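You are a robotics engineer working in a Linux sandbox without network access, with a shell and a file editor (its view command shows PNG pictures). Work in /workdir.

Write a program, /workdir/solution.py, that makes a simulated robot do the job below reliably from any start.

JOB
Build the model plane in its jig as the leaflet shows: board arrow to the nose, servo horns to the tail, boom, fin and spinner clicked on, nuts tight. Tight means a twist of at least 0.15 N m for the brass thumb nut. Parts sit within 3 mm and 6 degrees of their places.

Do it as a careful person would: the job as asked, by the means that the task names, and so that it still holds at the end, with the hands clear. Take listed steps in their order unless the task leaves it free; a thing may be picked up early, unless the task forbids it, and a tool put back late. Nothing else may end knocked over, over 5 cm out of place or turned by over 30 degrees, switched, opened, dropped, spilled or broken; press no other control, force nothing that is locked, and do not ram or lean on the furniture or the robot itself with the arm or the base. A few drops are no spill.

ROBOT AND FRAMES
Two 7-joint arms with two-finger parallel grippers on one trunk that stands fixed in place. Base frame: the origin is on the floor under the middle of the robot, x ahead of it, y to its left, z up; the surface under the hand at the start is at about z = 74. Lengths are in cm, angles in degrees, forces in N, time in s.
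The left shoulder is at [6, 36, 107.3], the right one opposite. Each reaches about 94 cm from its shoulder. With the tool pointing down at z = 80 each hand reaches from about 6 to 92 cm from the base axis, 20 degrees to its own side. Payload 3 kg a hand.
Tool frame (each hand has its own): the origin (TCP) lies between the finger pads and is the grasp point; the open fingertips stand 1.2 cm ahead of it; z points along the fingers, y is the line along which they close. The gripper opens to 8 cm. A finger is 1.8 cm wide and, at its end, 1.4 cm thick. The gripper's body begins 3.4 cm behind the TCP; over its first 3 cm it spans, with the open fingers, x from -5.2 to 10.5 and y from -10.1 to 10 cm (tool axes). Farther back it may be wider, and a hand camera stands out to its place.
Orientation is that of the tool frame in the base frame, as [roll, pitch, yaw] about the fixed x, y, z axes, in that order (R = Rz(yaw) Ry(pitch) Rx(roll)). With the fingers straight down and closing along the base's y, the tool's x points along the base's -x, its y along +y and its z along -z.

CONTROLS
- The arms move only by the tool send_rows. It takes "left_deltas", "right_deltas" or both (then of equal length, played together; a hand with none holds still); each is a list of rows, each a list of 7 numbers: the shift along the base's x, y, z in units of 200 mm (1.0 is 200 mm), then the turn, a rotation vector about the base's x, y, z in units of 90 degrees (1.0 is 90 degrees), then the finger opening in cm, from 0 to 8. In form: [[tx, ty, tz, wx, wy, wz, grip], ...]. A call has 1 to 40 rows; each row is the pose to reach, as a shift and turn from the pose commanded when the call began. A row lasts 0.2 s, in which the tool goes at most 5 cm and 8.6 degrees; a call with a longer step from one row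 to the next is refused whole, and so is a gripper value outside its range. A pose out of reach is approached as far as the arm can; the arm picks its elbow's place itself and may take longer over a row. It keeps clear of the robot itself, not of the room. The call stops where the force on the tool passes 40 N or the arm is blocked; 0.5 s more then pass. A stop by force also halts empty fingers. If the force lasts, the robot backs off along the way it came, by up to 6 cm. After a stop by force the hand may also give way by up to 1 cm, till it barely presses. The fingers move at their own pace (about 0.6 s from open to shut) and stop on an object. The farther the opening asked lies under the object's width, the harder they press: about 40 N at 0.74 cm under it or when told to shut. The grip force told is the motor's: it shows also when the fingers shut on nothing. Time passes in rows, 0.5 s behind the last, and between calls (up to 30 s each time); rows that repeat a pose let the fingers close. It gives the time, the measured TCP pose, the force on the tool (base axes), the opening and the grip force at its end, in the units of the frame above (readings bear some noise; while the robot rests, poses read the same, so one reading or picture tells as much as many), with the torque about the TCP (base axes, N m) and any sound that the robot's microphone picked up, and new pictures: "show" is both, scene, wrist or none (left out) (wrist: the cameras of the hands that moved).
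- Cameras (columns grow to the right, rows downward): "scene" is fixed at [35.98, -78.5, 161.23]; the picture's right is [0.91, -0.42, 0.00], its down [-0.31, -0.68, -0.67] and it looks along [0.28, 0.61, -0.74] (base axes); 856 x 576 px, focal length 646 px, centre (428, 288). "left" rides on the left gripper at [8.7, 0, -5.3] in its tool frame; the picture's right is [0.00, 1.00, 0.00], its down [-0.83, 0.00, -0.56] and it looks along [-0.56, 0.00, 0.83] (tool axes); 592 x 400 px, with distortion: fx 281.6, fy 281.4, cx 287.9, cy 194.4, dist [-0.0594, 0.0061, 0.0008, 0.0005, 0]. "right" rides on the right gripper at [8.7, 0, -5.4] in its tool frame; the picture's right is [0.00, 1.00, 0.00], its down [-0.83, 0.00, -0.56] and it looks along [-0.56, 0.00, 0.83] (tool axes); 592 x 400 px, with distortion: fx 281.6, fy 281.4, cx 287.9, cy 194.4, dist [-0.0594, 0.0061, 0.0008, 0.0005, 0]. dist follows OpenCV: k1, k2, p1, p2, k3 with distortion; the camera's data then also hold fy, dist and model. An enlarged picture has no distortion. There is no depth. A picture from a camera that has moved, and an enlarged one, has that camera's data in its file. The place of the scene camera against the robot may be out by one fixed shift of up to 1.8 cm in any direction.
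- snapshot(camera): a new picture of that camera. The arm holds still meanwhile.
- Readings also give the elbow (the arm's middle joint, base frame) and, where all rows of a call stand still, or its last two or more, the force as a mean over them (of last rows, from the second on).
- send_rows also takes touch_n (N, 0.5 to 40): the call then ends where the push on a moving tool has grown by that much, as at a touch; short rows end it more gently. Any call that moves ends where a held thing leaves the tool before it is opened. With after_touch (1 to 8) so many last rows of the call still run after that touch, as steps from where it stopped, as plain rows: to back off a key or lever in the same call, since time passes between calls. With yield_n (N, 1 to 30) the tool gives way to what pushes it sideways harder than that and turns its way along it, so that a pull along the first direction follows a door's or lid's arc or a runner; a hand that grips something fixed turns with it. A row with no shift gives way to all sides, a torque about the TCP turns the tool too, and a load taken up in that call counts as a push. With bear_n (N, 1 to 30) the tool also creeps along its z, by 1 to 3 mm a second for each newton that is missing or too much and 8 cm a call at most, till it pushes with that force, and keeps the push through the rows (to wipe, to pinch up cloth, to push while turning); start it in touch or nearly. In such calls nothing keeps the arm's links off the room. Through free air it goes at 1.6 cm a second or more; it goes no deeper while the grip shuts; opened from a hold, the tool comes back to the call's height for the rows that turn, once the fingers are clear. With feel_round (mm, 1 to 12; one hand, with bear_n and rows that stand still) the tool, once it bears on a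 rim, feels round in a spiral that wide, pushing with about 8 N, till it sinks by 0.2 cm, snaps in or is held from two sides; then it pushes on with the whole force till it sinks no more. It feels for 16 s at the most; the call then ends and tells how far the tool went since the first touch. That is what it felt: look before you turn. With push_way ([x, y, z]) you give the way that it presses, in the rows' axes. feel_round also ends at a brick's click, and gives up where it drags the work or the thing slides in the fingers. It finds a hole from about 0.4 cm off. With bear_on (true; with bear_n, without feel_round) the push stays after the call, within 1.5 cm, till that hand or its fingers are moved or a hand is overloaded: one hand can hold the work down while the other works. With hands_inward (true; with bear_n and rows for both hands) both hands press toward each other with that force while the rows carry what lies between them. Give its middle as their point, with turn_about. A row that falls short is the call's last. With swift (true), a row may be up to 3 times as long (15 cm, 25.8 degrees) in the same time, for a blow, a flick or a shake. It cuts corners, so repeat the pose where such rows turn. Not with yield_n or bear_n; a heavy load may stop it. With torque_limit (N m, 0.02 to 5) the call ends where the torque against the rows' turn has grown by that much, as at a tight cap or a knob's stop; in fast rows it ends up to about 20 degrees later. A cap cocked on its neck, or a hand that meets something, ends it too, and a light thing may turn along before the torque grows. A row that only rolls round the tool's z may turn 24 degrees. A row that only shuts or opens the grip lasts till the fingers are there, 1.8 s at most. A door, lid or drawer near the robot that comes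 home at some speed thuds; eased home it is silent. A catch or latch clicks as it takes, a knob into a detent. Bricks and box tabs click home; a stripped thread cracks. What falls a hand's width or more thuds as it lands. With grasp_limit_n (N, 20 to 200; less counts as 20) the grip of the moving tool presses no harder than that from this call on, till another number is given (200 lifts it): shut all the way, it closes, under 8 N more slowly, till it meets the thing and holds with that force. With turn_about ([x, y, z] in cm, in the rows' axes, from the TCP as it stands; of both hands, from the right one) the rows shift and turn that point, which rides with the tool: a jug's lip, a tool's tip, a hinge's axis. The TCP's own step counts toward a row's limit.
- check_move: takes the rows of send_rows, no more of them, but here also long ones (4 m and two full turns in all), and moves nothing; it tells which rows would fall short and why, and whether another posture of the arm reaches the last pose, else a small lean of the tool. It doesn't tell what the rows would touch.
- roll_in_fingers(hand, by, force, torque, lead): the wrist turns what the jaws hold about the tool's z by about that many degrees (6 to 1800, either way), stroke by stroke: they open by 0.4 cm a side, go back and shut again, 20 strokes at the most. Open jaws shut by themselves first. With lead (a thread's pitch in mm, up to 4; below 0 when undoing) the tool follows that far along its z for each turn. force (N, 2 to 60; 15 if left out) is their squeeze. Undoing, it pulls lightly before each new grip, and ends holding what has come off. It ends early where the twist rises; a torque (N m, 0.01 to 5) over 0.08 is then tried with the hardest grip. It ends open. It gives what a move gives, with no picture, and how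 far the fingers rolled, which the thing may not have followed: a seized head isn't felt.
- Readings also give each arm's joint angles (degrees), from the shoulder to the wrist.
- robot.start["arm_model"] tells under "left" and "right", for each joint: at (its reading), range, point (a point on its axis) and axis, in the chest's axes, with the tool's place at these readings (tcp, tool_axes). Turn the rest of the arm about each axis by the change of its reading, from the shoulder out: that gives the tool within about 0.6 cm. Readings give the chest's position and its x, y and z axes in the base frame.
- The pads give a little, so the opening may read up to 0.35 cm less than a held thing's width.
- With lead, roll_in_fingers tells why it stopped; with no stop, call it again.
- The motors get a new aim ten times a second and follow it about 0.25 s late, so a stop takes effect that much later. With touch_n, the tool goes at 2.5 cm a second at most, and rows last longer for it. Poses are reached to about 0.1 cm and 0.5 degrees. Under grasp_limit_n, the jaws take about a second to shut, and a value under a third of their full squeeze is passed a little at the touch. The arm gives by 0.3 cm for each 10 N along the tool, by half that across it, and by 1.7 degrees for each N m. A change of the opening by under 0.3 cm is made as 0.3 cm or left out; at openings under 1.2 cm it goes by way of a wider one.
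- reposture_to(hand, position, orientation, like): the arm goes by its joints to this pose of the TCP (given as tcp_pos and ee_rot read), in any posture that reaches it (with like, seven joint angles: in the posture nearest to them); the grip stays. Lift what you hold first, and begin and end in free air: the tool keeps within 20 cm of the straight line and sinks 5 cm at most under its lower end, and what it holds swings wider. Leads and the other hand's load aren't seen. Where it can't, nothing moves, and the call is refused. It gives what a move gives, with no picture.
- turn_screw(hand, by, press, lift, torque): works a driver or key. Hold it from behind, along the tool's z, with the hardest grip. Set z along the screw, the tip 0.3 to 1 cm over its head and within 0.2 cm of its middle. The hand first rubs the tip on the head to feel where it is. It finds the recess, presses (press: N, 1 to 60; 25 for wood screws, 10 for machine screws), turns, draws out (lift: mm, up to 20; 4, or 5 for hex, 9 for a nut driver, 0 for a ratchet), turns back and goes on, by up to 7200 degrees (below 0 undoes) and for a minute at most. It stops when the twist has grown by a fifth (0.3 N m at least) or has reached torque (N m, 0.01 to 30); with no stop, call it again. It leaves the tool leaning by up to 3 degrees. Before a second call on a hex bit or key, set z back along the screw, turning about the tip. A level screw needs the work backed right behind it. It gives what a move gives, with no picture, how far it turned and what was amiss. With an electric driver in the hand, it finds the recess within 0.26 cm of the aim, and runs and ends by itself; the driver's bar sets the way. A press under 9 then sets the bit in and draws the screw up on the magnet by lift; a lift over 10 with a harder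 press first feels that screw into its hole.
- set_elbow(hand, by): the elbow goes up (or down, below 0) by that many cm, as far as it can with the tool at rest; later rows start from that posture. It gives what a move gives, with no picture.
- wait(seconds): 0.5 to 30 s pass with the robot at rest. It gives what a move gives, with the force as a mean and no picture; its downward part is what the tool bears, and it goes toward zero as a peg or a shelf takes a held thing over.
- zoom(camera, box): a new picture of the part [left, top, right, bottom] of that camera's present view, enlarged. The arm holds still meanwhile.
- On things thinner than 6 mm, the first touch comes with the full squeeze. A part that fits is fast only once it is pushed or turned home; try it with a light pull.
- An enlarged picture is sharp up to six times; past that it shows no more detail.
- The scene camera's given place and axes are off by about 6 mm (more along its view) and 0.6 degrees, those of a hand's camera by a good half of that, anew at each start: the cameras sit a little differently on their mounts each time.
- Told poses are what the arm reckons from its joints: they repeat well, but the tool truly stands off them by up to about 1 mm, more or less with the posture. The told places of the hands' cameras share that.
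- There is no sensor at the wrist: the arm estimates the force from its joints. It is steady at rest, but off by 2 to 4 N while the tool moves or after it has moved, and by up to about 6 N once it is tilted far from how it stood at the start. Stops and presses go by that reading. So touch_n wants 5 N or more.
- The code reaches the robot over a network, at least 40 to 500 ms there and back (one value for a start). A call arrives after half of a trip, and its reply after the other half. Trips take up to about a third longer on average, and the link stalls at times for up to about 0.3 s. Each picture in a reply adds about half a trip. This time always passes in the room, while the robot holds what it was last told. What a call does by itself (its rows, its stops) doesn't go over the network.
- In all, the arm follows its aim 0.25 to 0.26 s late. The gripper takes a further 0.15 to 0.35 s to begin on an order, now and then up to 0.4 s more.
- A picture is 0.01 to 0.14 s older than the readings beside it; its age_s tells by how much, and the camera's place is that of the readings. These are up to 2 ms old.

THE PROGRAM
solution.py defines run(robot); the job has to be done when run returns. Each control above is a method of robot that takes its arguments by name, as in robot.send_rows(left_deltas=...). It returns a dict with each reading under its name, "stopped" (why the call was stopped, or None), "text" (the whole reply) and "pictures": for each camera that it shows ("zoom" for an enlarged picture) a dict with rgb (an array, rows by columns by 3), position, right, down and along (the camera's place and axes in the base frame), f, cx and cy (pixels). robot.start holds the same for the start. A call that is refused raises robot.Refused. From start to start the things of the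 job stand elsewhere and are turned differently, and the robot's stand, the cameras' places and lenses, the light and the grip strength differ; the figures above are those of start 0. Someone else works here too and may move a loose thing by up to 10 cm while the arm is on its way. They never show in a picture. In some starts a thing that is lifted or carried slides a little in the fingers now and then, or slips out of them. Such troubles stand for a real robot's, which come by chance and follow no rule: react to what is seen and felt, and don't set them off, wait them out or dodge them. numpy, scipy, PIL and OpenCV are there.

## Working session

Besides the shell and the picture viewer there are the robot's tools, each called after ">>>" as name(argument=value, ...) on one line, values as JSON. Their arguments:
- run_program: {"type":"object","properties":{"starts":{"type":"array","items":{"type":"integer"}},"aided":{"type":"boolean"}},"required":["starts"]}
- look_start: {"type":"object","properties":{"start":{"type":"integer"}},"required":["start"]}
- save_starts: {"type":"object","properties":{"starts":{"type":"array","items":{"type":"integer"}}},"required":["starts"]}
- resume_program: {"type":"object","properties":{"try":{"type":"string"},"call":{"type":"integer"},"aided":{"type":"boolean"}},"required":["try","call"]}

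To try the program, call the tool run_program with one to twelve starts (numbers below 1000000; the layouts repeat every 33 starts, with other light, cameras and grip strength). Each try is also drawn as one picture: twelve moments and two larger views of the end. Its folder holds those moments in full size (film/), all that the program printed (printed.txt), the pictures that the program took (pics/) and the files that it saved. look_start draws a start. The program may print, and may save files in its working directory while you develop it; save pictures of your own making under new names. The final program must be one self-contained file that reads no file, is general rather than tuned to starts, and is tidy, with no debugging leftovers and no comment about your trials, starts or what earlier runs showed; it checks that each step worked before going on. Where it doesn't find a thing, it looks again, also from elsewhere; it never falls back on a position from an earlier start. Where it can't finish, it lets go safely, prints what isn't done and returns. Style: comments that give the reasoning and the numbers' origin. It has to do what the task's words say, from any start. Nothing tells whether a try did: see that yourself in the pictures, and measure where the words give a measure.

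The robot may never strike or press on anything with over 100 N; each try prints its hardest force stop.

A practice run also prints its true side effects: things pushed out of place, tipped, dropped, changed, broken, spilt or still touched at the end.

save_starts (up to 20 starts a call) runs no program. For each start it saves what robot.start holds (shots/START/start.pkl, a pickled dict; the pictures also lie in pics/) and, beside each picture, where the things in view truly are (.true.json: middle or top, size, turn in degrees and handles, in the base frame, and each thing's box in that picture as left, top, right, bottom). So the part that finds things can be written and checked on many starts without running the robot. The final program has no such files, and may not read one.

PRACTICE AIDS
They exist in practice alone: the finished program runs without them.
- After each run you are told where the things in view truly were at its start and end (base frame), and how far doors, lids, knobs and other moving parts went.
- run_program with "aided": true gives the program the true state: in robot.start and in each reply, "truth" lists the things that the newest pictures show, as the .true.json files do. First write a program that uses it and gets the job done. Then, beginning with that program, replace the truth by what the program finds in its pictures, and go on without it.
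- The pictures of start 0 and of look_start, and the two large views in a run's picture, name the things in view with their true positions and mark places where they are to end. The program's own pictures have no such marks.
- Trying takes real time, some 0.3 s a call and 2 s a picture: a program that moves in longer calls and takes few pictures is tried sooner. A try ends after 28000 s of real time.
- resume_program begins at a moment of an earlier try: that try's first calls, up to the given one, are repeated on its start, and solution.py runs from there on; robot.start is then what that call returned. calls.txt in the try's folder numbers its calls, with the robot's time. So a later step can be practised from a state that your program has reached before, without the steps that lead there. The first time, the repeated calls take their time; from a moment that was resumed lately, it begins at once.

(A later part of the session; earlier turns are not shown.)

```bash
cd /workdir; cat src/d_kinds.py src/e_chain.py
```

```text
# ----------------------------------------------------------------------------------------------
# The parts: how each can lie, where it can be held, and where it goes.
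# ----------------------------------------------------------------------------------------------

def spins(count):
    return [turn(Z, 360 * k / count) for k in range(count)]


def site(axis, x, y, z, cost=0.0):
    """Two opposite faces (or lines, on a round body) for the pads: those of this box across that axis.
    The cost marks a poorer hold, such as one far from where the part is pushed home."""
    return axis, np.array([x, y, z], float), cost


class Kind:
    """`rests` are the ways it lies on the table as turns about x and y, the `usual` first ones being those of a
    part that was laid out rather than dropped.  `alike` are the turns that leave it looking the same."""

    def __init__(self, name, shape, keys, rests, sites, alike=1, usual=1, halves=(0,)):
        self.name, self.shape, self.keys, self.sites, self.usual = name, shape, keys.split(), sites, usual
        self.alike, self.round, self.halves = spins(alike), alike > 4, halves
        # Cardboard buckles under the jaws' full force; 20 N is the least that they can be limited to.
        self.squeeze = 20 if any(solid.paint == "card" for solid in shape.solids) else 200
        turns = [turn(X, a) @ turn(Y, b) for a, b in rests]
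        self.rests = [shift(0, 0, -apply(R, shape.points)[:, 2].min()) @ R for R in turns]

    def same(self, A, B, cm, degrees):
        """Whether two poses of it agree that well."""
        slant = np.degrees(np.arccos(np.clip(A[:3, 2] @ B[:3, 2], -1, 1)))
        return np.linalg.norm(apply(A, self.shape.middle) - apply(B, self.shape.middle)) < cm \
            and (slant if self.round else min(angle_between(A @ S, B) for S in self.alike)) < degrees

    def nearest(self, T, to):
        """Of the poses that look like T, the one that is turned most like `to`."""
        return min((T @ S for S in self.alike), key=lambda A: angle_between(A, to))

    def levelled(self, T):
        """The same pose, but of a round part on its side with its y axis level."""
        if self.round and abs(T[2, 2]) < 0.7:
            return T @ turn(Z, np.degrees(np.arctan2(-T[2, 1], -T[2, 0])))
        return T

    def grounded(self, T, z):
        """The pose raised or lowered to rest on the level z."""
        return shift(0, 0, z - apply(T, self.shape.points)[:, 2].min()) @ T

    def settled(self, T, z):
        """The pose that it comes to when let go on the level z."""
        ups = np.array([S[:3, :3] @ rest[2, :3] for rest in self.rests for S in self.alike]) @ T[:3, :3].T
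        middle = apply(T, self.shape.middle)
        rock = pose(rotation(np.cross(ups[ups[:, 2].argmax()], Z)), middle) @ shift(*-middle)
        return self.levelled(self.grounded(rock @ T, z))

    @cached_property
    def grips(self):
        """Half a turn brings a round part's grips onto those with the fingers swapped."""
        grips = []
        for site, sign in itertools.product(self.sites, SIDES[self.round:]):
            y, z, x = np.roll(np.eye(3), -site[0], 0)
            square = pose(np.c_[sign * x, sign * y, z], site[1].mean(1))
            grips += [Grip(self.shape, site, square @ turn(Y, angle)) for angle in range(0, 360, 10)]
        return grips

    def pinches(self, up):
        """Grips from about `up` (in its own frame), along its faces and at any slant that the jaws can make good;
        the squarest come first."""
        skews = (0,) if self.round and abs(up[2]) > 0.7 else range(-45, 46, 15)
        slants = [(turn(Z, skew) @ turn(X, roll) @ turn(Y, pitch), (skew / 25) ** 2 + (roll / 15) ** 2 + (pitch / 50) ** 2)
                  for skew, roll, pitch in itertools.product(skews, range(-20, 21, 10), range(-30, 51, 10))]
        found = []
        for site, sign in itertools.product(self.sites, SIDES[self.round:]):
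            y = sign * np.eye(3)[site[0]]
            if abs(y @ up) < 0.25:
                x = unit(np.cross(up, y))
                room = max(np.abs(x) @ np.ptp(site[1], axis=1) - 1.2, 0)
                for along in np.linspace(-room / 2, room / 2, 1 + int(np.ceil(room / 1.5))):
                    square = pose(np.c_[x, y, np.cross(x, y)], site[1].mean(1) + along * x)
                    found += [(cost + site[2] / 3 + abs(along) / 8, site, square @ slant) for slant, cost in slants]
        return (Grip(self.shape, site, T) for _, site, T in sorted(found, key=lambda f: f[0]))

    @cached_property
    def patterns(self):
        """For each rest, by the first of the key paints that shows in it."""
        return [[next(p for p in (Pattern(self.shape, rest, key, side=side) for key in self.keys) if p.shows)
                 for side in self.halves] for rest in self.rests]


UP, OVER, LEFT, RIGHT, FRONT, BACK = (0, 0), (180, 0), (90, 0), (-90, 0), (0, 90), (0, -90)

SERVO = Kind("servo", servo_shape(), "white", [UP, LEFT, RIGHT],
             [site(1, (-1.4, 1.4), (-0.65, 0.65), (0, 2.6)), site(0, (-1.95, 1.95), (-0.64, 0.64), (1.85, 2.05), 1)])
RECEIVER = Kind("receiver", receiver_shape(), "purple", [UP, LEFT, FRONT],
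                [site(1, (-0.95, 0.95), (-2, 2), (0.15, 1.65)), site(0, (-1.1, 1.1), (-1.85, 1.85), (0.15, 1.65))], 2)
BATTERY = Kind("battery", battery_shape(), "yellow", [UP, OVER, LEFT],
               [site(1, (-2.85, 2.85), (-1.5, 1.5), (0.25, 1.95)), site(0, (-3.1, 3.1), (-1.25, 1.25), (0.25, 1.95), 1)], 2)
SPACER = Kind("spacer", spacer_shape(), "blue", [UP, FRONT], [site(1, (0, 0), (-0.6, 0.6), (0.05, 1.25))], 24)
BOARD = Kind("board", board_shape(), "mint", [UP, OVER],
             [site(1, (-1.1, 1.1), (-2.5, 2.5), (0, 1.1)),
              *[site(0, (-1.1, 1.1), (y - 0.25, y + 0.25), (0.16, 1.1), 2) for y in (-2.25, 2.25)]])
BOOM = Kind("boom", boom_shape(), "orange", [UP, LEFT, RIGHT],
            [site(1, (-2, 2), (-1, 1), (0, 2)), site(2, (-2, 2), (-1, 1), (0, 2), 2),
             *[site(axis, (x - 2.3, x + 2.3), (-0.7, 0.7), (0, 1.4), 1) for axis in (1, 2) for x in (-4.4, -9)],
             site(1, (-15.8, -11.4), (-1, 1), (0, 1.4), 2), site(0, (-15.05, -12.15), (0, 0), (1.4, 3.65), 2)], usual=3)
TAILPLANE = Kind("tailplane", tailplane_shape(), "card", [UP, OVER],
                 [site(1, (-2.2, 2.2), (-0.8, 0.8), (0.3, 1.2)), site(0, (-2.2, 2.2), (-0.8, 0.8), (0.3, 1.2), 0.5)],
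                 halves=SIDES)
FIN = Kind("fin", fin_shape(), "card", [(96.4, 0), (-96.4, 0), UP],
           [site(0, (-2.2, 2.2), (-0.9, 0.9), (0, 1.4)), site(1, (-2.2, 2.2), (-0.9, 0.9), (0, 1.4)),
            site(2, (-2.2, 2.2), (-0.9, -0.3), (0, 1.4), 2), site(2, (-2.2, 2.2), (0.3, 0.9), (0, 1.4), 2)], usual=2)
WINGS = [Kind(f"{paint}-tipped wing", wing_shape(s, paint), paint + " card", [UP, (180 + 12 * s, 0)],
              [site(1, (-2.4, 2.4), (-0.9, 0.9), (0.3, 3)), site(0, (-2.4, 2.4), (-0.9, 0.9), (0.3, 3), 0.3)])
         for s, paint in ((1, "red"), (-1, "green"))]
BRIDGE = Kind("bridge", bridge_shape(), "orange", [UP],
              [site(0, (-1.3, 1.3), (y - 2, y + 2), (0, 0.79), abs(y) / 3) for y in (0, 4.7)], 2)
NUT = Kind("thumb nut", nut_shape(), "brass", [UP, OVER, FRONT], [site(1, (0, 0), (-1.2, 1.2), (0.4, 1.25))], 24)
MOTOR = Kind("motor", motor_shape(), "red", [UP, (0, 101.7)], [site(1, (0, 0), (-1.4, 1.4), (0.4, 2.82))], 4)
PROPELLER = Kind("propeller", propeller_shape(), "black", [UP], [site(1, (0, 0), (-0.75, 0.75), (0, 1))], 2)
SPINNER = Kind("spinner", spinner_shape(), "white", [(0, 97), UP], [site(1, (0, 0), (-1.1, 1.1), (0, 1.16))], 24, usual=2)

# Large and distinct parts are looked for first, so that their pixels can't be taken for a smaller one's.
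KIT = [*WINGS, TAILPLANE, FIN, BOOM, BRIDGE, BATTERY, PROPELLER, MOTOR, BOARD, RECEIVER, *[NUT] * 2, *[SPACER] * 4,
       *[SERVO] * 2, SPINNER]


class Part:
    """One piece of the kit.  T is its pose (None while unknown), `in_hand` its pose in the tool that holds it.
    `pushes` counts how often it was let go in its place without being home."""

    def __init__(self, kind):
        self.kind, self.shape = kind, kind.shape
        self.T, self.in_hand, self.last_seen, self.pushes, self.mounted = None, None, None, 0, False

    def lose(self, near):
        self.T, self.in_hand, self.last_seen, self.pushes = None, None, near, 0


class Step:
    """One part's place, as a pose in the frame of what it goes on: an earlier step's part, or else the fuselage.

    It comes in against `out` (in that frame) and is guided over the last `lead` cm.  `fix` is how it is made fast.
    """

    def __init__(self, kind, place, lead, on=None, out=Z, fix=None):
        self.kind, self.place, self.lead, self.on, self.out, self.fix = kind, place, lead, on, np.array(out), fix
        self.part = None


def leaflet_steps():
    """The steps in the leaflet's order.  Heights are sums of the parts' own; leads are those of pegs and pockets."""
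    boom = Step(BOOM, shift(-15.21, 0, PAD_TOP), 1.63, fix="click")
    motor = Step(MOTOR, shift(13.09, 0, SHAFT_Z) @ turn(Y, 90), 3.1)
    return [*[Step(SERVO, shift(-5.8, 1.7 * s, FLOOR), 1.0) for s in SIDES],
            Step(RECEIVER, shift(-10.4, 0, FLOOR), 0.6), Step(BATTERY, shift(9.2, 0, FLOOR), 0.8),
            *[Step(SPACER, shift(1.8 * s, 1.8 * t, FLOOR), 2.4) for s in SIDES for t in SIDES],
            Step(BOARD, shift(0, 0, FLOOR + 1.3), 1.1), boom,
            Step(TAILPLANE, shift(-13.6, 0, 1.4), 2.4, boom), Step(FIN, shift(-13.6, 0, 2.6), 1.2, boom, fix="click"),
            *[Step(wing, shift(2.8, 5.5 * s, PAD_TOP), 4.84) for wing, s in zip(WINGS, (1, -1))],
            Step(BRIDGE, shift(4.0, 0, PAD_TOP + 3.0), 1.84),
            *[Step(NUT, shift(4.0, 5.5 * s, PAD_TOP + 3.79), 1.05, fix="thread") for s in SIDES], motor,
            Step(PROPELLER, shift(0, 0, 3.35), 2.13, motor), Step(SPINNER, shift(0, 0, 4.35), 1.13, motor, fix="click")]


# ----------------------------------------------------------------------------------------------
# The arm's joints and the gripper's shape.
# ----------------------------------------------------------------------------------------------

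DOWN = turn(Y, 180)

# The gripper in its tool frame, from the given figures and from pictures of it.  A finger is drawn from its pad outward.
FINGER = Shape([box(-0.9, 0.9, 0, 1.47, -0.6, 1.2, "black"),
                slab([(0.85, -0.5), (1.55, -0.5), (2.6, -2.1), (1.75, -2.1)], -1.0, 1.0, "white", SIDEWAYS),
                box(-1.05, 1.05, 1.2, 2.6, -3.4, -2.1, "white")], step=0.3, slack=0.08)
PALM = Shape([slab([(s * x, z) for s in SIDES for x, z in ((1.8, -3.4), (2.1, -4.2), (2.7, -9))], -10.3, 10.3, "white", turn(X, 90)),
              box(-5.2, -2, -1.7, 1.7, -8, -4.6, "black"),
              slab([(7.2, -6.3), (9.5, -5), (10.75, -6.85), (8.55, -8.25)], -1.4, 1.4, "black", turn(X, 90)),
              slab([(2.5, -8.9), (8.3, -6.7), (8.5, -7.7), (2.5, -10)], -1.4, 1.4, "black", turn(X, 90)),
              lathe(0, 0, [(-11, 3.4), (-9, 3.4)], "white", 10), lathe(0, 0, [(-17, 4.6), (-11, 4.6)], "white", 10),
              box(-3.2, 3.2, 0, 9.3, -14.7, -11.3, "white")], step=1.0, slack=0.08)


def fingers(T, opening):
    """The two fingers as (shape, pose) pairs; nothing else of the gripper shows in its camera."""
    return [(FINGER, T @ turn(Z, angle) @ shift(0, opening / 2, 0)) for angle in (0, 180)]


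def swing(axis, p, q):
    """The angle about the axis that takes p to q."""
    return np.arctan2(np.cross(p, q) @ axis, np.sum(p * q, -1) - (p @ axis) * (q @ axis))


def two_swings(outer, inner, p, q):
    """Angles about two square axes that take p to q, inner one first: both answers, on a new first axis."""
    with np.errstate(invalid="ignore"):
        rest = np.sqrt(np.sum(p * p, -1) - (p @ inner) ** 2 - (q @ outer) ** 2)
    between = (p @ inner)[..., None] * inner + (q @ outer)[..., None] * outer \
        + np.stack([rest, -rest])[..., None] * np.cross(outer, inner)
    return swing(outer, between, q), swing(inner, p, between)


class Chain:
    """The seven joints of one arm.  The first three meet in the shoulder, the fifth and sixth in the wrist."""

    def __init__(self, start, side):
        model = start["arm_model"][side]
        chest = pose(np.array(start["chest axes"], float).T, start["chest position"])
        self.at, self.range = np.array(model["at"], float), np.array(model["range"], float)
        self.points, self.axes = apply(chest, model["point"]), unit(np.array(model["axis"]) @ chest[:3, :3].T)
        self.tool = chest @ pose(Rotation.from_matrix(np.array(model["tool_axes"]).T).as_matrix(), model["tcp"])
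        self.shoulder = self.points[0]

    def links(self, q):
        """How each link has moved from where the model shows it."""
        T, out = np.eye(4), []
        for point, axis, angle in zip(self.points, self.axes, np.radians(q - self.at)):
            R = rotation(axis * angle)
            T = T @ pose(R, point - R @ point)
            out.append(T)
        return out

    def forward(self, q):
        return self.links(q)[-1] @ self.tool

    def balls(self, q):
        """Centres and radii of balls that enclose elbow, forearm and wrist.  The wrist bulges along joint 6, and
        the housing of joint 7 ends 29 cm behind the TCP."""
        links = self.links(q)
        elbow, wrist = (apply(links[k], self.points[k]) for k in (3, 4))
        across = 6.5 * links[4][:3, :3] @ self.axes[5]
        fore = wrist + 0.3 * (elbow - wrist)
        housing = apply(links[6] @ self.tool, [(0, 0, -11), (0, 0, -19), (0, 0, -26)])
        return (np.array([elbow, (elbow + wrist) / 2, fore + across, fore - across, wrist + across, wrist - across,
                          wrist, *housing]), np.array([11, 9, 6, 6, 6, 6, 6.5, 6, 6.5, 6.5]))

    def slack(self, T):
        """How much farther from the shoulder the wrist could be, with the tool at T."""
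        shoulder, elbow, wrist = self.points[[0, 3, 4]]
        (x, y, z), (u, v, w) = apply(inv(T), shoulder), apply(inv(self.tool), wrist)
        return np.linalg.norm(elbow - shoulder) + np.linalg.norm(wrist - elbow) - np.hypot(np.hypot(x, y) - np.hypot(u, v), z - w)

    def solutions(self, T, last):
        """The postures that reach T with these angles of joint 7, in closed form (Paden and Kahan)."""
        a, S, P4, W, P7 = self.axes, *self.points[[0, 3, 4, 6]]
        moved = T @ inv(self.tool)
        R = moved[:3, :3] @ spin(a[6], -np.radians(last - self.at[6]))
        to_shoulder = S - apply(moved, P7) - R @ (W - P7)
        u, v = W - P4, S - P4
        bend = swing(a[3], u, v)
        with np.errstate(invalid="ignore"):
            d4 = bend - np.sign(bend) * np.arccos((u @ u + v @ v - np.sum(to_shoulder ** 2, 1))
                                                  / (2 * np.linalg.norm(u) * np.linalg.norm(v)))
        d5, d6 = two_swings(a[4], a[5], np.einsum("nij,ni->nj", R, to_shoulder), spin(a[3], -d4) @ v - u)
        upper = R @ np.swapaxes(spin(a[3], d4) @ spin(a[4], d5) @ spin(a[5], d6), -1, -2)
        d1, d2 = two_swings(a[0], a[1], a[2], upper @ a[2])
        d3 = swing(a[2], a[1], np.swapaxes(spin(a[0], d1) @ spin(a[1], d2), -1, -2) @ upper @ a[1])
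        q = np.stack(np.broadcast_arrays(*np.degrees(np.broadcast_arrays(d1, d2, d3, d4, d5, d6)),
                                         last - self.at[6]), -1).reshape(-1, 7) + self.at
        middle = self.range.mean(1)
        q = (q - middle + 180) % 360 - 180 + middle
        return q[np.isfinite(q).all(1)]

    def strain(self, q, reserve):
        """How awkward postures are: elbow swung aside, joints near their ends, arm stretched (straight at 27).
        Those with less than `reserve` degrees left in a joint are ruled out."""
        # The elbow's bend follows from the distance alone, so it may come closer to its end than the others.
        margin = np.minimum(q - self.range[:, 0], self.range[:, 1] - q + (0, 0, 0, 4, 0, 0, 0))
        aside = np.sin(np.radians(q[:, 1])) * np.sin(np.radians(q[:, 2]))
        cost = (aside / 0.45) ** 2 + (q[:, 2] / 90) ** 2 + (q[:, 4] / 110) ** 4 \
            + np.sum((np.maximum(28 - margin, 0) / 16) ** 2, 1) + (np.maximum(70 - q[:, 3], 0) / 22) ** 2
        return np.where((margin.min(1) > reserve) & (q[:, 3] > 26 + 2 * reserve), cost, np.inf)

    def posture(self, T, near=None, reserve=7):
        """The least awkward posture for T (of those like `near`) and its strain, or (None, inf)."""
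        # Where the arm lies in one plane, its elbow swings far for a tiny turn of joint 7: look closely there.
        flat = -np.degrees(swing(self.axes[6], self.points[4] - self.points[6],
                                 apply(self.tool @ inv(T), self.shoulder) - self.points[6])) + self.at[6]
        close = np.r_[0, np.outer(SIDES, 0.02 * 1.35 ** np.arange(19)).ravel()]
        best, last = (None, np.inf), np.r_[np.arange(*self.range[6], 4.0), flat + close, flat + 180 + close]
        for _ in range(3):
            q = self.solutions(T, last)
            cost = self.strain(q, reserve)
            rank = cost if near is None else cost + np.sum(((q - near) / 25) ** 2, 1)
            if not np.isfinite(cost).any():
                break
            best = q[rank.argmin()], cost[rank.argmin()]
            if abs(best[0][2]) < 5 and near is None:
                break
            last = best[0][6] + close
        return best
```

```bash
cd /workdir; cat src/f_arm.py src/g_grip.py
```

```text
# ----------------------------------------------------------------------------------------------
# Keeping clear of things, and moving an arm.
# ----------------------------------------------------------------------------------------------

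class Trouble(Exception):
    """A step went wrong and may be tried again; the message says what was seen or felt."""


class Failure(Exception):
    """The job can't go on."""


class Obstacles:
    """Things to keep clear of, as (shape, pose) pairs, in a room whose table and walls go with the plane's frame."""

    # The wall behind the tail stands 65 cm or more from the tray's middle, the one behind the leaflet 45 cm.
    WALLS = np.array([(1, 0, 0, 64.5), (0, -1, 0, 44)], float)

    def __init__(self, plane, things, far=2.5):
        self.plane, self.things, self.far = plane, things, far
        self.points = np.vstack([apply(T, shape.cloud) for shape, T in things]).astype(np.float32)
        self.walls = self.WALLS @ inv(plane)

    def beside(self, shape, T):
        """These obstacles and one more."""
        return Obstacles(self.plane, [*self.things, (shape, T)], self.far)

    def around(self, point, radius):
        """Leaves out, for speed, what lies farther from that point."""
        self.points = self.points[np.linalg.norm(self.points - point, axis=1) < radius]
        return self

    @cached_property
    def tree(self):
        return cKDTree(self.points)

    def walled(self, points, radii=0):
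        """The gap of these balls to the walls and the table."""
        walls = (points @ self.walls[:, :3].T + self.walls[:, 3]).min(1)
        return (np.minimum(walls, points[:, 2] - self.plane[2, 3]) - radii).min()

    def _local(self, T, low, high):
        local = (self.points - T[:3, 3].astype(np.float32)) @ T[:3, :3].astype(np.float32)
        for k in range(3):
            local = local[(local[:, k] > low[k] - self.far) & (local[:, k] < high[k] + self.far)]
        return local

    def gap(self, shape, T):
        """The gap between a shape and the things, up to `far`."""
        local = self._local(T, shape.middle - shape.size / 2, shape.middle + shape.size / 2)
        return -shape.depth(local).max(initial=-self.far)

    def hand_gaps(self, T, opening):
        """The gaps of the fingers to things, and of the gripper's body to things, table and walls."""
        local = self._local(T, (-5.2, -10.3, -17), (10.75, 10.3, 1.2))
        near = local[(np.abs(local[:, 0]) < 1 + self.far) & (local[:, 2] > -3.4 - self.far)]
        near[:, 1] = np.abs(near[:, 1]) - opening / 2
        tips = -FINGER.depth(near[near[:, 1] < 2.6 + self.far]).max(initial=-self.far)
        body = -PALM.depth(local[local[:, 2] < -3.4 + self.far]).max(initial=-self.far)
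        return tips, min(body, self.walled(apply(T, PALM.points)))

    def arm_gap(self, balls, other):
        """The gap of an arm's balls to the room and the things; to the other arm's balls 4 cm more are kept."""
        centres, radii = balls
        apart = np.linalg.norm(centres[:, None] - other[0], axis=2) - radii[:, None] - other[1] - 4
        things = self.tree.query(centres[2:], distance_upper_bound=12)[0] - radii[2:]
        return min(apart.min(), things.min(), self.walled(centres, radii + 1))


class Arm:
    """One arm with its gripper and camera.  `aim` is the pose last commanded, `tool` the one last read."""

    def __init__(self, robot, side):
        self.robot, self.side = robot, side
        self.chain, self.camera = Chain(robot.start, side), Camera()
        self.read(robot.start)
        self.aim, self.opening, self.clicked = self.tool, 8.0, False
        lens = robot.start["pictures"][side]
        self.lens = Picture(lens, self.camera)
        self.mount = inv(self.tool) @ self.lens.told
        # It waits high up by its own shoulder, where the other arm never needs to go.
        self.parking = (shift(33, 35, 112) if side == "left" else shift(30, -50, 112)) @ DOWN
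        self.parked = self.chain.posture(self.parking)[0]

    @property
    def is_parked(self):
        return np.linalg.norm((self.aim - self.parking)[:3, 3]) < 1

    def balls(self, q):
        """Balls round the arm with its gripper, shoulder and foot, for the other arm to avoid."""
        (centres, radii), shoulder = self.chain.balls(q), self.chain.shoulder
        more = apply(self.chain.forward(q), (2, 0, -6)), (shoulder + centres[0]) / 2, shoulder, shoulder - 14 * Z, shoulder - 28 * Z
        return np.vstack([centres, *more]), np.r_[radii, 11, 10, 11, 10, 12]

    def read(self, reply):
        value = {key[len(self.side) + 1:]: reply[key] for key in reply if key.startswith(self.side + "_")}
        self.tool = pose(Rotation.from_euler("xyz", value["ee_rot"], degrees=True).as_matrix(), value["tcp_pos"])
        self.q, self.gap = np.array(value["joint angles"], float), value["finger_gap"]
        self.force = np.array(value.get("mean force", value["contact_force"]), float)
        self.reply = reply

    def call(self, control, **arguments):
        reply = getattr(self.robot, control)(**arguments)
        if self.side + "_tcp_pos" in reply:
            self.read(reply)
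        self.clicked |= any(sound in str(reply.get("heard")) for sound in ("snap", "click"))
        return reply

    def rows(self, poses, opening=None, **options):
        """Goes through the poses; returns why it was stopped, if it was."""
        self.opening = self.opening if opening is None else float(np.clip(opening, 0, 8))
        deltas = [[*((T - self.aim)[:3, 3] / 20), *(rotvec(T @ inv(self.aim)) / (np.pi / 2)), self.opening] for T in poses]
        reply = self.call("send_rows", **{self.side + "_deltas": np.array(deltas).tolist()}, **options)
        self.aim = self.tool if reply["stopped"] or "bear_n" in options else poses[-1]
        if "left the tool" in (reply["stopped"] or ""):
            raise Trouble(reply["stopped"])
        return reply["stopped"]

    def line(self, T, step=3.0, start=None):
        """Poses from the aim to T, at most `step` cm and twice as many degrees apart."""
        start = self.aim if start is None else start
        count = int(np.clip(np.ceil(max(np.linalg.norm((T - start)[:3, 3]), angle_between(T, start) / 2) / step), 1, 30))
        return [blend(start, T, (k + 1) / count) for k in range(count)]

    def go(self, T, step=1.5, **options):
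        """Goes straight to T, where nothing should be in the way."""
        if np.abs(T - self.aim).max() > 1e-4 and self.rows(self.line(T, step), **options):
            raise Trouble(self.reply["stopped"])

    def feel(self, T, newtons=6.0, step=0.2):
        """Goes slowly toward T till it touches something; returns how far it still is from there."""
        start, way = self.aim, (T - self.aim)[:3, 3]
        if self.rows(self.line(T, step), touch_n=newtons):
            self.aim = blend(start, T, (self.tool - start)[:3, 3] @ way / (way @ way + 1e-9))
        return (T - self.tool)[:3, 3]

    def bear(self, way, newtons, **options):
        """Pushes that way with this force, going along as far as things give."""
        self.rows([self.aim] * 3, bear_n=newtons, push_way=way.tolist(), **options)

    def jaws(self, opening):
        if abs(opening - self.opening) > 0.01:
            self.rows([self.aim], opening)

    def shut(self, newtons):
        self.rows([self.aim] * 2, 0, grasp_limit_n=newtons)

    def swing_to(self, q, T, depth=0):
        """Goes by its joints to the posture q of the pose T, in two halves where the robot refuses the whole."""
        try:
            reply = self.call("reposture_to", hand=self.side, position=T[:3, 3].tolist(), like=q.tolist(),
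                              orientation=Rotation.from_matrix(T[:3, :3]).as_euler("xyz", degrees=True).tolist())
        except self.robot.Refused as refusal:
            if depth > 1:
                raise Trouble(f"the {self.side} arm can't go there: {refusal}")
            half = (self.q + q) / 2
            self.swing_to(half, self.chain.forward(half), depth + 1)
            return self.swing_to(q, T, depth + 1)
        self.aim = self.tool if reply["stopped"] else T
        if reply["stopped"]:
            raise Trouble(reply["stopped"])

    def camera_pose(self, T):
        return T @ self.mount @ self.camera.error

    def picture(self, middle=None, radius=0.0):
        """A picture: the whole view, or enlarged round a ball.  Past six times, it would show no more detail."""
        if middle is None:
            data = self.call("snapshot", camera=self.side)["pictures"][self.side]
        else:
            size, local = np.array([self.lens.width, self.lens.height]), apply(inv(self.camera_pose(self.tool)), middle)
            span = size * np.clip(2 * radius * self.lens.f / max(local[2], 3) / size[1], 1 / 6, 1)
            corner = np.clip(self.lens.pixels(local) - span / 2, 0, size - span)
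            box = np.r_[np.floor(corner), np.minimum(np.ceil(corner + span), size)].astype(int).tolist()
            data = self.call("zoom", camera=self.side, box=box)["pictures"]["zoom"]
        return Picture(data, self.camera, fingers(self.tool, self.gap))


# ----------------------------------------------------------------------------------------------
# Grips, and the room that the hand needs for them.
# ----------------------------------------------------------------------------------------------

class Front:
    """How far ahead along z a shape reaches over each point of the xy plane, when it is grown by a margin."""

    def __init__(self, shape, grown, cell):
        self.cell, self.low = cell, shape.points.min(0)[:2] - grown - 2 * cell
        self.high, self.most = shape.points.max(0)[:2] + grown + 2 * cell, shape.points[:, 2].max() + grown
        xy = np.stack(np.meshgrid(*map(np.arange, self.low, self.high + cell, (cell, cell)), indexing="ij"), -1)
        self.z = np.full(xy.shape[:2], -np.inf, np.float32)
        for solid in shape.solids:
            rise = np.where(np.abs(solid.planes[:, 2]) < 1e-6, 1e-6, solid.planes[:, 2])
            meets = (grown - solid.planes[:, 3] - xy @ solid.planes[:, :2].T) / rise
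            ahead, behind = meets[..., rise > 0].min(2), meets[..., rise < 0].max(2)
            self.z = np.where(ahead > behind, np.maximum(self.z, ahead), self.z)
        self.z[[0, -1]] = self.z[:, [0, -1]] = -np.inf

    def travel(self, x, y, z, sideways, most):
        """How far the shape can go along z, up to `most`, before it meets a point: for each shift along x."""
        near = (y > self.low[1]) & (y < self.high[1]) & (z < most + self.most) \
            & (x > self.low[0] + sideways[0]) & (x < self.high[0] + sideways[-1])
        i = np.clip(((x[near] - sideways[:, None] - self.low[0]) / self.cell + 0.5).astype(int), 0, len(self.z) - 1)
        j = ((y[near] - self.low[1]) / self.cell + 0.5).astype(int)
        return (z[near] - self.z[i, j]).min(1, initial=most + 1)


class Margin:
    """The gaps to keep: from each open pad to the part, from the fingers and from the body to all else."""

    def __init__(self, pads, tips, body, cost):
        self.pads, self.tips, self.body, self.cost = pads, tips, body, cost

    @cached_property
    def fronts(self):
        return Front(FINGER, self.tips, 0.02), Front(PALM, self.body, 0.15)

    def travel(self, points, width, sideways, most, give=0.17):
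        """How far the tool can go along its z among these points, while its fingers are free to open, and to
        squeeze till the pads have given."""
        x, y, z = points[points[:, 2] > -24].T
        beside = np.abs(y) - np.clip(np.abs(y) - 0.7, width / 2 - give, width / 2 + self.pads)
        return np.minimum(self.fronts[0].travel(x, beside, z, sideways, most), self.fronts[1].travel(x, y, z, sideways, most))


# A part on the table is known to about 1 mm; in the fuselage, the part itself guides the hand.
TAKING = Margin(0.6, 0.3, 1.0, 0), Margin(0.3, 0.12, 0.5, 1.5)
LEAVING = Margin(0.35, 0.17, 0.8, 0), Margin(0.12, 0.08, 0.4, 1.0)
OWN = Margin(0.5, 0.1, 0.5, 0)


class Grip:
    """The tool's axes on a site of a part.  T is the tool's pose in the part's frame with the TCP midway between the
    site's faces; from there it may be shifted `sideways` (tool x) and `deeper` (tool z), at the `costs` of that grid.
    Where the pads stand askew to the faces, they need more `width` than the part's `thickness`.
    The part reaches `ahead` of the TCP by that much."""

    def __init__(self, shape, site, T):
        axis, self.bounds, self.cost = site
        self.shape, self.axis, self.T, self.thickness = shape, axis, T, np.ptp(self.bounds[axis])
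        wide, _, deep = np.abs(T[:3, :3].T) @ (np.ptp(self.bounds, axis=1) * (np.arange(3) != axis)) / 2
        self.askew, self.ahead = abs(T[axis, 1]) < 0.999, apply(inv(T), shape.points)[:, 2].max()
        self.sideways = np.linspace(-0.5, 0.5, 5) if self.askew else np.linspace(-1, 1, 15) * (wide + 0.3)
        self.deeper = np.arange(-deep - 0.9, deep + 0.3, 0.05)

    @cached_property
    def faces(self):
        """Points a mm apart on each of the two faces, in the tool's frame."""
        spans = [np.linspace(a, b, 2 + int((b - a) / 0.1) if b > a else 1) for a, b in self.bounds]
        return apply(inv(self.T), [np.stack(np.meshgrid(*spans[:self.axis], face, *spans[self.axis + 1:]), -1).reshape(-1, 3)
                                   for face in self.bounds[self.axis]])

    @cached_property
    def width(self):
        return 2 * np.abs(self.faces[np.abs(self.faces[..., 0]) < 1.05 + self.sideways[-1], 1]).max(initial=self.thickness / 2)

    @cached_property
    def costs(self):
        sizes = np.delete(np.ptp(self.bounds, axis=1), self.axis)
        # The pad is 1.8 cm square and ends 1.2 cm ahead of the TCP; its outer mm isn't counted on.
        covered = np.min([(np.abs(x - self.sideways[:, None]) < 0.78).astype(float) @ (np.abs(z[:, None] - self.deeper - 0.3) < 0.8)
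                          for x, _, z in self.faces.transpose(0, 2, 1)], 0)
        share = covered / self.faces.shape[1] / np.prod(np.minimum(1.6 / np.maximum(sizes, 1e-3), 1))
        costs = 3 * (1 - np.minimum(share, 1)) ** 2 + 0.25 * np.abs(self.sideways)[:, None] + 0.1 * np.abs(self.deeper + 0.3)
        free = OWN.travel(apply(inv(self.T), self.shape.cloud), self.width, self.sideways, self.deeper[-1], -OWN.tips - 0.04)
        return np.where((share > 0.28) & (self.deeper < free[:, None]) & (self.width < 7.4), self.cost + costs, np.inf)

    def at(self, index):
        i, j = np.unravel_index(index, self.costs.shape)
        return self.T @ shift(self.sideways[i], 0, self.deeper[j])

    def crowding(self, T, points, table, margins):
        """Over the grid of shifts: the cost of the widest margin that fits, when the part has the pose T."""
        tool, costs = T @ self.T, np.full(self.costs.shape, np.inf)
        height = tool[2, 3] - table + tool[2, 0] * self.sideways[:, None] + tool[2, 2] * self.deeper
        local = None
        for margin in reversed(margins):
            tips = (FINGER.points + (0, self.width / 2 + margin.pads, 0)) * np.array([[(1, 1, 1)], [(1, -1, 1)]])
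            lowest = min((tips @ tool[2, :3]).min() - min(margin.tips, 0.17), (PALM.points @ tool[2, :3]).min() - margin.body)
            fits = (height + lowest > 0) & np.isfinite(self.costs)
            if not fits.any():
                break
            local = (points - tool[:3, 3].astype(np.float32)) @ tool[:3, :3].astype(np.float32) if local is None else local
            costs[fits & (self.deeper < margin.travel(local, self.width, self.sideways, self.deeper[-1])[:, None])] = margin.cost
        return costs
```

```bash
cd /workdir; cat src/h_bench.py
```

```text
# ----------------------------------------------------------------------------------------------
# The bench: what stands where, and free moves between those things.
# ----------------------------------------------------------------------------------------------

STAND = Shape(FUSELAGE.solids + JIG.solids, step=0.2)


def looking(arm, eye, at, up):
    """The tool pose that puts the arm's camera at `eye`, looking at a point, with the picture's top toward `up`."""
    along = unit(np.subtract(at, eye))
    right = unit(np.cross(along, up))
    return pose(np.c_[right, np.cross(along, right), along], eye) @ inv(arm.mount @ arm.camera.error)


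class Bench:
    def __init__(self, robot):
        self.robot = robot
        self.arms = [Arm(robot, side) for side in ("left", "right")]
        self.plane, self.leaflet, self.parts = None, None, [Part(kind) for kind in KIT]

    def things(self, *but):
        fixed = [(FUSELAGE, self.plane), (JIG, self.plane), (NEXT_BENCH, self.plane), (LEAFLET, self.leaflet)]
        return [(shape, T) for shape, T in fixed + [(p.shape, p.T) for p in self.parts if p not in but] if T is not None]

    def obstacles(self, *but):
        return Obstacles(self.plane, self.things(*but))

    def log(self, *words):
        print(*words)

    def other(self, arm):
        return self.arms[arm is self.arms[0]]

    def room(self, arm, T, q, obstacles, opening, load=None):
        """The least gap round an arm in this posture, while the other is parked; `load` is (shape, pose in the tool)."""
        other = self.other(arm)
        # The balls are generous, and the fingertips end 1.2 cm ahead of the TCP.
        gaps = [*obstacles.hand_gaps(T, opening), T[2, 3] - self.plane[2, 3] - 1.2,
                obstacles.arm_gap(arm.chain.balls(q), other.balls(other.parked)) + 2.5]
        if load is not None:
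            shape, place = load[0], T @ load[1]
            gaps += [obstacles.gap(shape, place), apply(place, shape.points)[:, 2].min() - self.plane[2, 3]]
        return min(gaps)

    def way_out(self, arm, T, start, *among, spare=2.0):
        """The nearest pose and posture with that much room to spare that a straight line leads to from these, or None."""
        least = self.room(arm, T, start, *among)
        if least >= spare:
            return T, start
        back, aside = -T[:3, 2], self.plane[:3, 1] * np.sign(apply(inv(self.plane), T[:3, 3])[1])
        for way in unit([Z, Z + back, back, Z + aside, Z + 3 * aside, Z + unit(arm.chain.shoulder - T[:3, 3])]):
            q = start
            for distance in (0.6, 1.3, *np.arange(2.1, 18, 1.2)):
                here, last = shift(*distance * way) @ T, q
                q = arm.chain.posture(here, last, 1)[0]
                room = -1 if q is None or np.abs(q - last).max() > 25 else self.room(arm, here, q, *among)
                if room >= spare:
                    return here, q
                if room < min(least - 0.05, 0.25) - (2 - spare) / 4:
                    break
        return None

    def route(self, arm, start, end, *among, spare=2.0):
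        """Poses and postures that lead from start to end, or None.  The first and the last leg are straight; between
        them the arm goes by its joints, on a path that is known to about a cm, and as low as there is room."""
        def raised(T, q, z):
            # Far out, the arm can only rise by drawing in as well.
            for back in (0, 3, 6, 10):
                high = shift(*back * unit((arm.chain.shoulder - T[:3, 3]) * (1, 1, 0)) + (0, 0, z - T[2, 3])) @ T
                posture = arm.chain.posture(high, q)[0]
                if posture is not None:
                    return high, posture
            return None, None

        first = self.way_out(arm, *start, *among, spare=spare)
        last = self.room(arm, *end, *among) > -0.2 and self.way_out(arm, *end, *among, spare=spare)
        for z in self.plane[2, 3] + np.array([0, 12, 16, 20, 25, 30, 36]) if first and last else ():
            way = [first] + [raised(T, q, z) for T, q in (first, last) if z > T[2, 3] + 1] + [last]
            if all(q is not None for _, q in way):
                path = np.vstack([np.linspace(a, b, int(np.abs(b - a)[:6].sum() / 3 + abs(b - a)[6] / 8) + 2)
                                  for (_, a), (_, b) in zip(way, way[1:])])
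                if all(self.room(arm, arm.chain.forward(q), q, *among) > spare - 0.5 for k in range(5) for q in path[k::5]):
                    return way + [end]
        return None

    def travel(self, arm, T, q=None, part=None):
        """Takes the arm, and the part that it may hold, through free air to the pose T.  Ways are planned with 2 cm
        to spare and from the parking place; some of that may be used up where things turn out a little otherwise."""
        q = arm.chain.posture(T)[0] if q is None else q
        among = self.obstacles(part), arm.gap, None if part is None else (part.shape, part.in_hand)
        ways = (self.route(arm, (arm.aim, arm.q), (T, q), *among, spare=spare) for spare in (2.0, 1.5) if q is not None)
        way = next(filter(None, ways), None)
        if not way:
            if q is None or T is arm.parking or arm.is_parked and (part or arm.opening == 8):
                raise Trouble(f"no free way for the {arm.side} arm")
            self.park(arm, part)
            arm.jaws(arm.opening if part else 8)
            return self.travel(arm, T, q, part)
        arm.go(way[0][0])
        for place, posture in way[1:-1]:
            arm.swing_to(posture, place)
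        arm.go(T)

    def park(self, arm, part=None):
        if not arm.is_parked:
            self.travel(arm, arm.parking, arm.parked, part)

    def find_jig(self, pictures):
        """The plane's frame, from the jig's wood and then from the edges of jig and fuselage."""
        views = [View(picture, []) for picture in pictures]
        wood = Pattern(Shape(JIG.solids + [box(-13, 13, -4.5, 4.5, 6.58, 9.13, "lid")]), np.eye(4), "wood", 700)
        # The task gives the table's height; the jig stands before the robot with the nose to its right.
        trials = np.array(list(itertools.product(range(40, 86, 2), range(-30, 41, 2), np.radians(range(-110, -69, 8)))))
        right, seen = wood.agreement(views, trials, TABLE)
        best = trials[np.argmax(right - 0.4 * seen)]
        _, share, T = max(wood.search(views, best, TABLE, best[2:]), default=(0, 0, np.eye(4)))
        fit = Fit(STAND, T, pictures, (1, 1, 0.3, 1e-3, 1e-3, 3), 1.2)
        return fit.T if share > 0.45 and fit.support > 0.42 else None

    def stations(self, arm):
        """Where the camera takes stock: over both sides of the jig, then close to the fuselage from three sides."""
        s = 1 if arm.side == "right" else -1
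        outer, inner, mid = 37 * s - 3, 12 * s - 3, 3 * s
        return [((outer, -19, 40), (outer, -15, 0), -Y), ((inner, -19, 40), (inner, -15, 0), -Y),
                ((mid, -11, 27), (mid, 0, 8), -Y), ((mid + 11 * s, 0, 27), (mid, 0, 8), s * X),
                ((mid, 10, 27), (mid, 0, 8), Y), ((inner, 16, 36), (inner, 13, 0), Y), ((outer, 16, 36), (outer, 13, 0), Y)]

    def look_from(self, arm, eye, at, up):
        """Takes the camera there, or as far toward there as the arm goes with ease; returns whether it went."""
        obstacles = self.obstacles()
        for back, rise in sorted(itertools.product(np.arange(0, 20, 2.5), (0, 4, 8)), key=sum):
            T = looking(arm, eye + back * unit((arm.chain.shoulder - eye) * (1, 1, 0)) + rise * Z, at, up)
            q, strain = arm.chain.posture(T)
            if strain < 4 and self.room(arm, T, q, obstacles, arm.gap) >= 2 \
                    and self.route(arm, (arm.aim, arm.q), (T, q), obstacles, arm.gap):
                self.travel(arm, T, q)
                return True
        return False

    def survey(self, round):
        """Pictures of the whole table.  Later rounds look from aside, behind and under what hid a thing before."""
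        pictures, aside = [], np.array([(0, 0, 0), (7, -9, -2), (-7, 5, -2)][round])
        for arm in self.arms:
            self.park(self.other(arm))
            arm.jaws(8)
            for eye, at, up in self.stations(arm):
                if self.look_from(arm, *apply(self.plane, [eye + aside, at]), self.plane[:3, :3] @ up):
                    pictures.append(arm.picture())
        return pictures

    def calibrate(self, pictures):
        """Finds the plane's frame and both cameras' true mounts from the fuselage as each picture shows it."""
        cameras = [arm.camera for arm in self.arms]
        for slack in (2.0, 0.5, 0.3):
            # The task gives the mounts' scatter, and that the table is level and at z = 74.
            spread = np.r_[9, 9, 0.1, 1e-5, 1e-5, 1, np.tile([0.4, 0.4, 0.6, 0.007, 0.007, 0.007], 2)]
            so_far = np.r_[0, 0, self.plane[2, 3] - TABLE, 0, 0, 0,
                           np.ravel([(camera.error[:3, 3], rotvec(camera.error)) for camera in cameras])]
            sightings = []
            for picture in pictures:
                fit = Fit(STAND, self.plane, [picture], (1, 1, 1, 1, 1, 1), slack, pivot=self.plane[:3, 3])
                if fit.support > 0.5 and fit.count > 150:
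                    # A camera that truly sits elsewhere shows the fuselage moved the other way.
                    M = inv(fit.frame) @ picture.T
                    by_mount = np.block([[M[:3, :3], np.cross(M[:3, 3], M[:3, :3], axis=0)], [np.zeros((3, 3)), M[:3, :3]]])
                    J = np.hstack([np.eye(6)] + [-by_mount * (picture.camera is camera) for camera in cameras])
                    # The arm's own reckoning is off by some 0.6 mm and 0.08 degrees, differently in each posture.
                    wobble = by_mount @ np.diag([0.06] * 3 + [0.0014] * 3)
                    sightings.append((J, fit.moved, np.linalg.inv(fit.covariance + wobble @ wobble.T)))
            step = np.zeros(18)
            for k in range(4):
                H, b = np.diag(spread ** -2), -so_far / spread ** 2
                for J, moved, weight in sightings:
                    rest = moved - J @ step
                    weight = weight / (1 + rest @ weight @ rest / 12) if k else weight
                    H, b = H + J.T @ weight @ J, b + J.T @ weight @ moved
                step = np.linalg.solve(H, b)
            self.plane = shift(*step[:3]) @ self.plane @ turn(Z, np.degrees(step[5]))
            for camera, error in zip(cameras, step[6:].reshape(2, 6)):
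                camera.error = camera.error @ nudge(error)
        self.log("cal", len(sightings), show(self.plane), [show(c.error) for c in cameras], "rest", np.std([(m - J @ step)[:3] for J, m, _ in sightings], 0))
        return all(sum(J[:, k:k + 6].any() for J, _, _ in sightings) >= 3 for k in (6, 12))

    def find_leaflet(self, pictures):
        """The leaflet's pose: its face is white, and it stands behind the jig."""
        views = [View(picture, [(STAND, self.plane)]) for picture in pictures]
        face = apply(turn(X, 58), [(x, y, 0) for x in np.arange(-20.5, 21) for y in (0.5, 1.5, 3)]
                     + [(s * 20.5, y, 0) for s in SIDES for y in range(4, 14)])
        beside = [(x, y, 0) for x in np.arange(-20.5, 21) for y in (-0.5, -1.5)] \
            + [(s * x, y, 0) for s in SIDES for x in (21.5, 22.5) for y in np.arange(0, 4, 0.4)]
        trials = [self.plane @ shift(x, y, 0) @ turn(Z, a) for x in range(-12, 9) for y in np.arange(17, 31, 0.5) for a in range(-6, 7, 2)]
        contrast = np.zeros(len(trials))
        for points, sign in ((face, 1), (beside, -1)):
            points = np.array([apply(T, points) for T in trials])
            white, seen = np.sum([view.sample(0, points) for view in views], 0).sum(2)
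            contrast += sign * white / (seen + 1)
        fit = Fit(LEAFLET, trials[contrast.argmax()], pictures, (1, 1, 0.05, 0.1, 0.1, 2), 1.0, others=[(STAND, self.plane)],
                  region=lambda points: points[:, 1] < 0.63 * points[:, 2] + 0.1)
        self.log("leaflet", contrast.max(), fit.support, show(inv(self.plane) @ fit.T))
        return fit.T if contrast.max() > 0.15 and fit.support > 0.6 else None

    def on_table(self, point):
        x, y, _ = apply(inv(self.plane), point)
        return -64 < x < 54 and -43 < y < 43

    def settle(self, part, T, pictures, slack):
        """Fits a part that lies on the table to the edges in these pictures."""
        near = [p for p in pictures if p.inside(p.project(apply(T, part.shape.cloud[::7])), 4).any()]
        near = sorted(near, key=lambda p: -p.scale(T[:3, 3]))[:5]
        tilt = 4 if part.kind is SPINNER else 0.1
        fit = Fit(part.shape, T, near, (slack, slack, 0.05, tilt, tilt, 60 * slack / part.shape.radius), slack,
                  others=self.things(part))
        fit.T = part.kind.levelled(fit.T)
        return fit

    def locate(self, parts, pictures, dropped=False):
        """Looks for these parts in the pictures; returns whether all were found.  The others are left without a pose."""
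        for part in parts:
            part.T = None
        views, table = [View(picture, self.things()) for picture in pictures], self.plane[2, 3]
        for kind in dict.fromkeys(part.kind for part in parts):
            wanted = [part for part in parts if part.kind is kind]
            patterns = itertools.chain(*kind.patterns[:None if dropped else kind.usual])
            found = [(merit, share, T, apply(T, kind.shape.middle))
                     for merit, share, T in candidates(patterns, views, table, self.on_table) if share > 0.45]
            places = []
            while found and len(places) < len(wanted) + 3:
                # Colours tell the place; whether it is this part, and which way it lies, its edges tell better.
                most, _, _, middle = found[0]
                here = [np.linalg.norm(f[3] - middle) < max(0.5 * kind.shape.radius, 1.0) for f in found]
                rivals = []
                for merit, share, T, _ in itertools.compress(found, here):
                    if merit >= most - 0.4 * abs(most) and len(rivals) < 6 and not any(kind.same(T, other, 0.5, 8) for _, other in rivals):
                        rivals.append((share, T))
                found = [f for f, taken in zip(found, here) if not taken]
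                if kind is SPINNER:
                    # Its shaded end isn't white, so the colours don't tell which way it points.
                    rivals += [(rivals[0][0], kind.grounded(shift(*middle) @ S @ kind.rests[0] @ shift(*-kind.shape.middle), table))
                               for S in spins(12)]
                fits = [(self.settle(wanted[0], T, pictures, 1.0 if kind is SPINNER else 0.6), share) for share, T in rivals]
                for fit, _ in fits:
                    # A glimpse of a few edge points proves little: by chance, a fifth of them meet some edge.
                    fit.support += (0.2 - fit.support) / (1 + fit.count / (20 * kind.shape.radius))
                places.append(max(((fit.support + 0.6 * share + 0.4 * min(most, 1), fit) for fit, share in fits), key=lambda f: f[0]))
                self.log(f"{kind.name:18s} merit {most:.2f}", " ".join(f"{s:.2f}/{f.support:.2f}" for f, s in fits), show(places[-1][1].T))
            for _, fit in sorted(places, key=lambda f: -f[0]):
                if wanted and fit.support > 0.4 and self.obstacles().gap(kind.shape, fit.T) > -0.4:
                    wanted.pop(0).T = kind.grounded(fit.T, table)
                    for view in views:
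                        view.strike(kind.shape, fit.T)
        return all(part.T is not None for part in parts)
```

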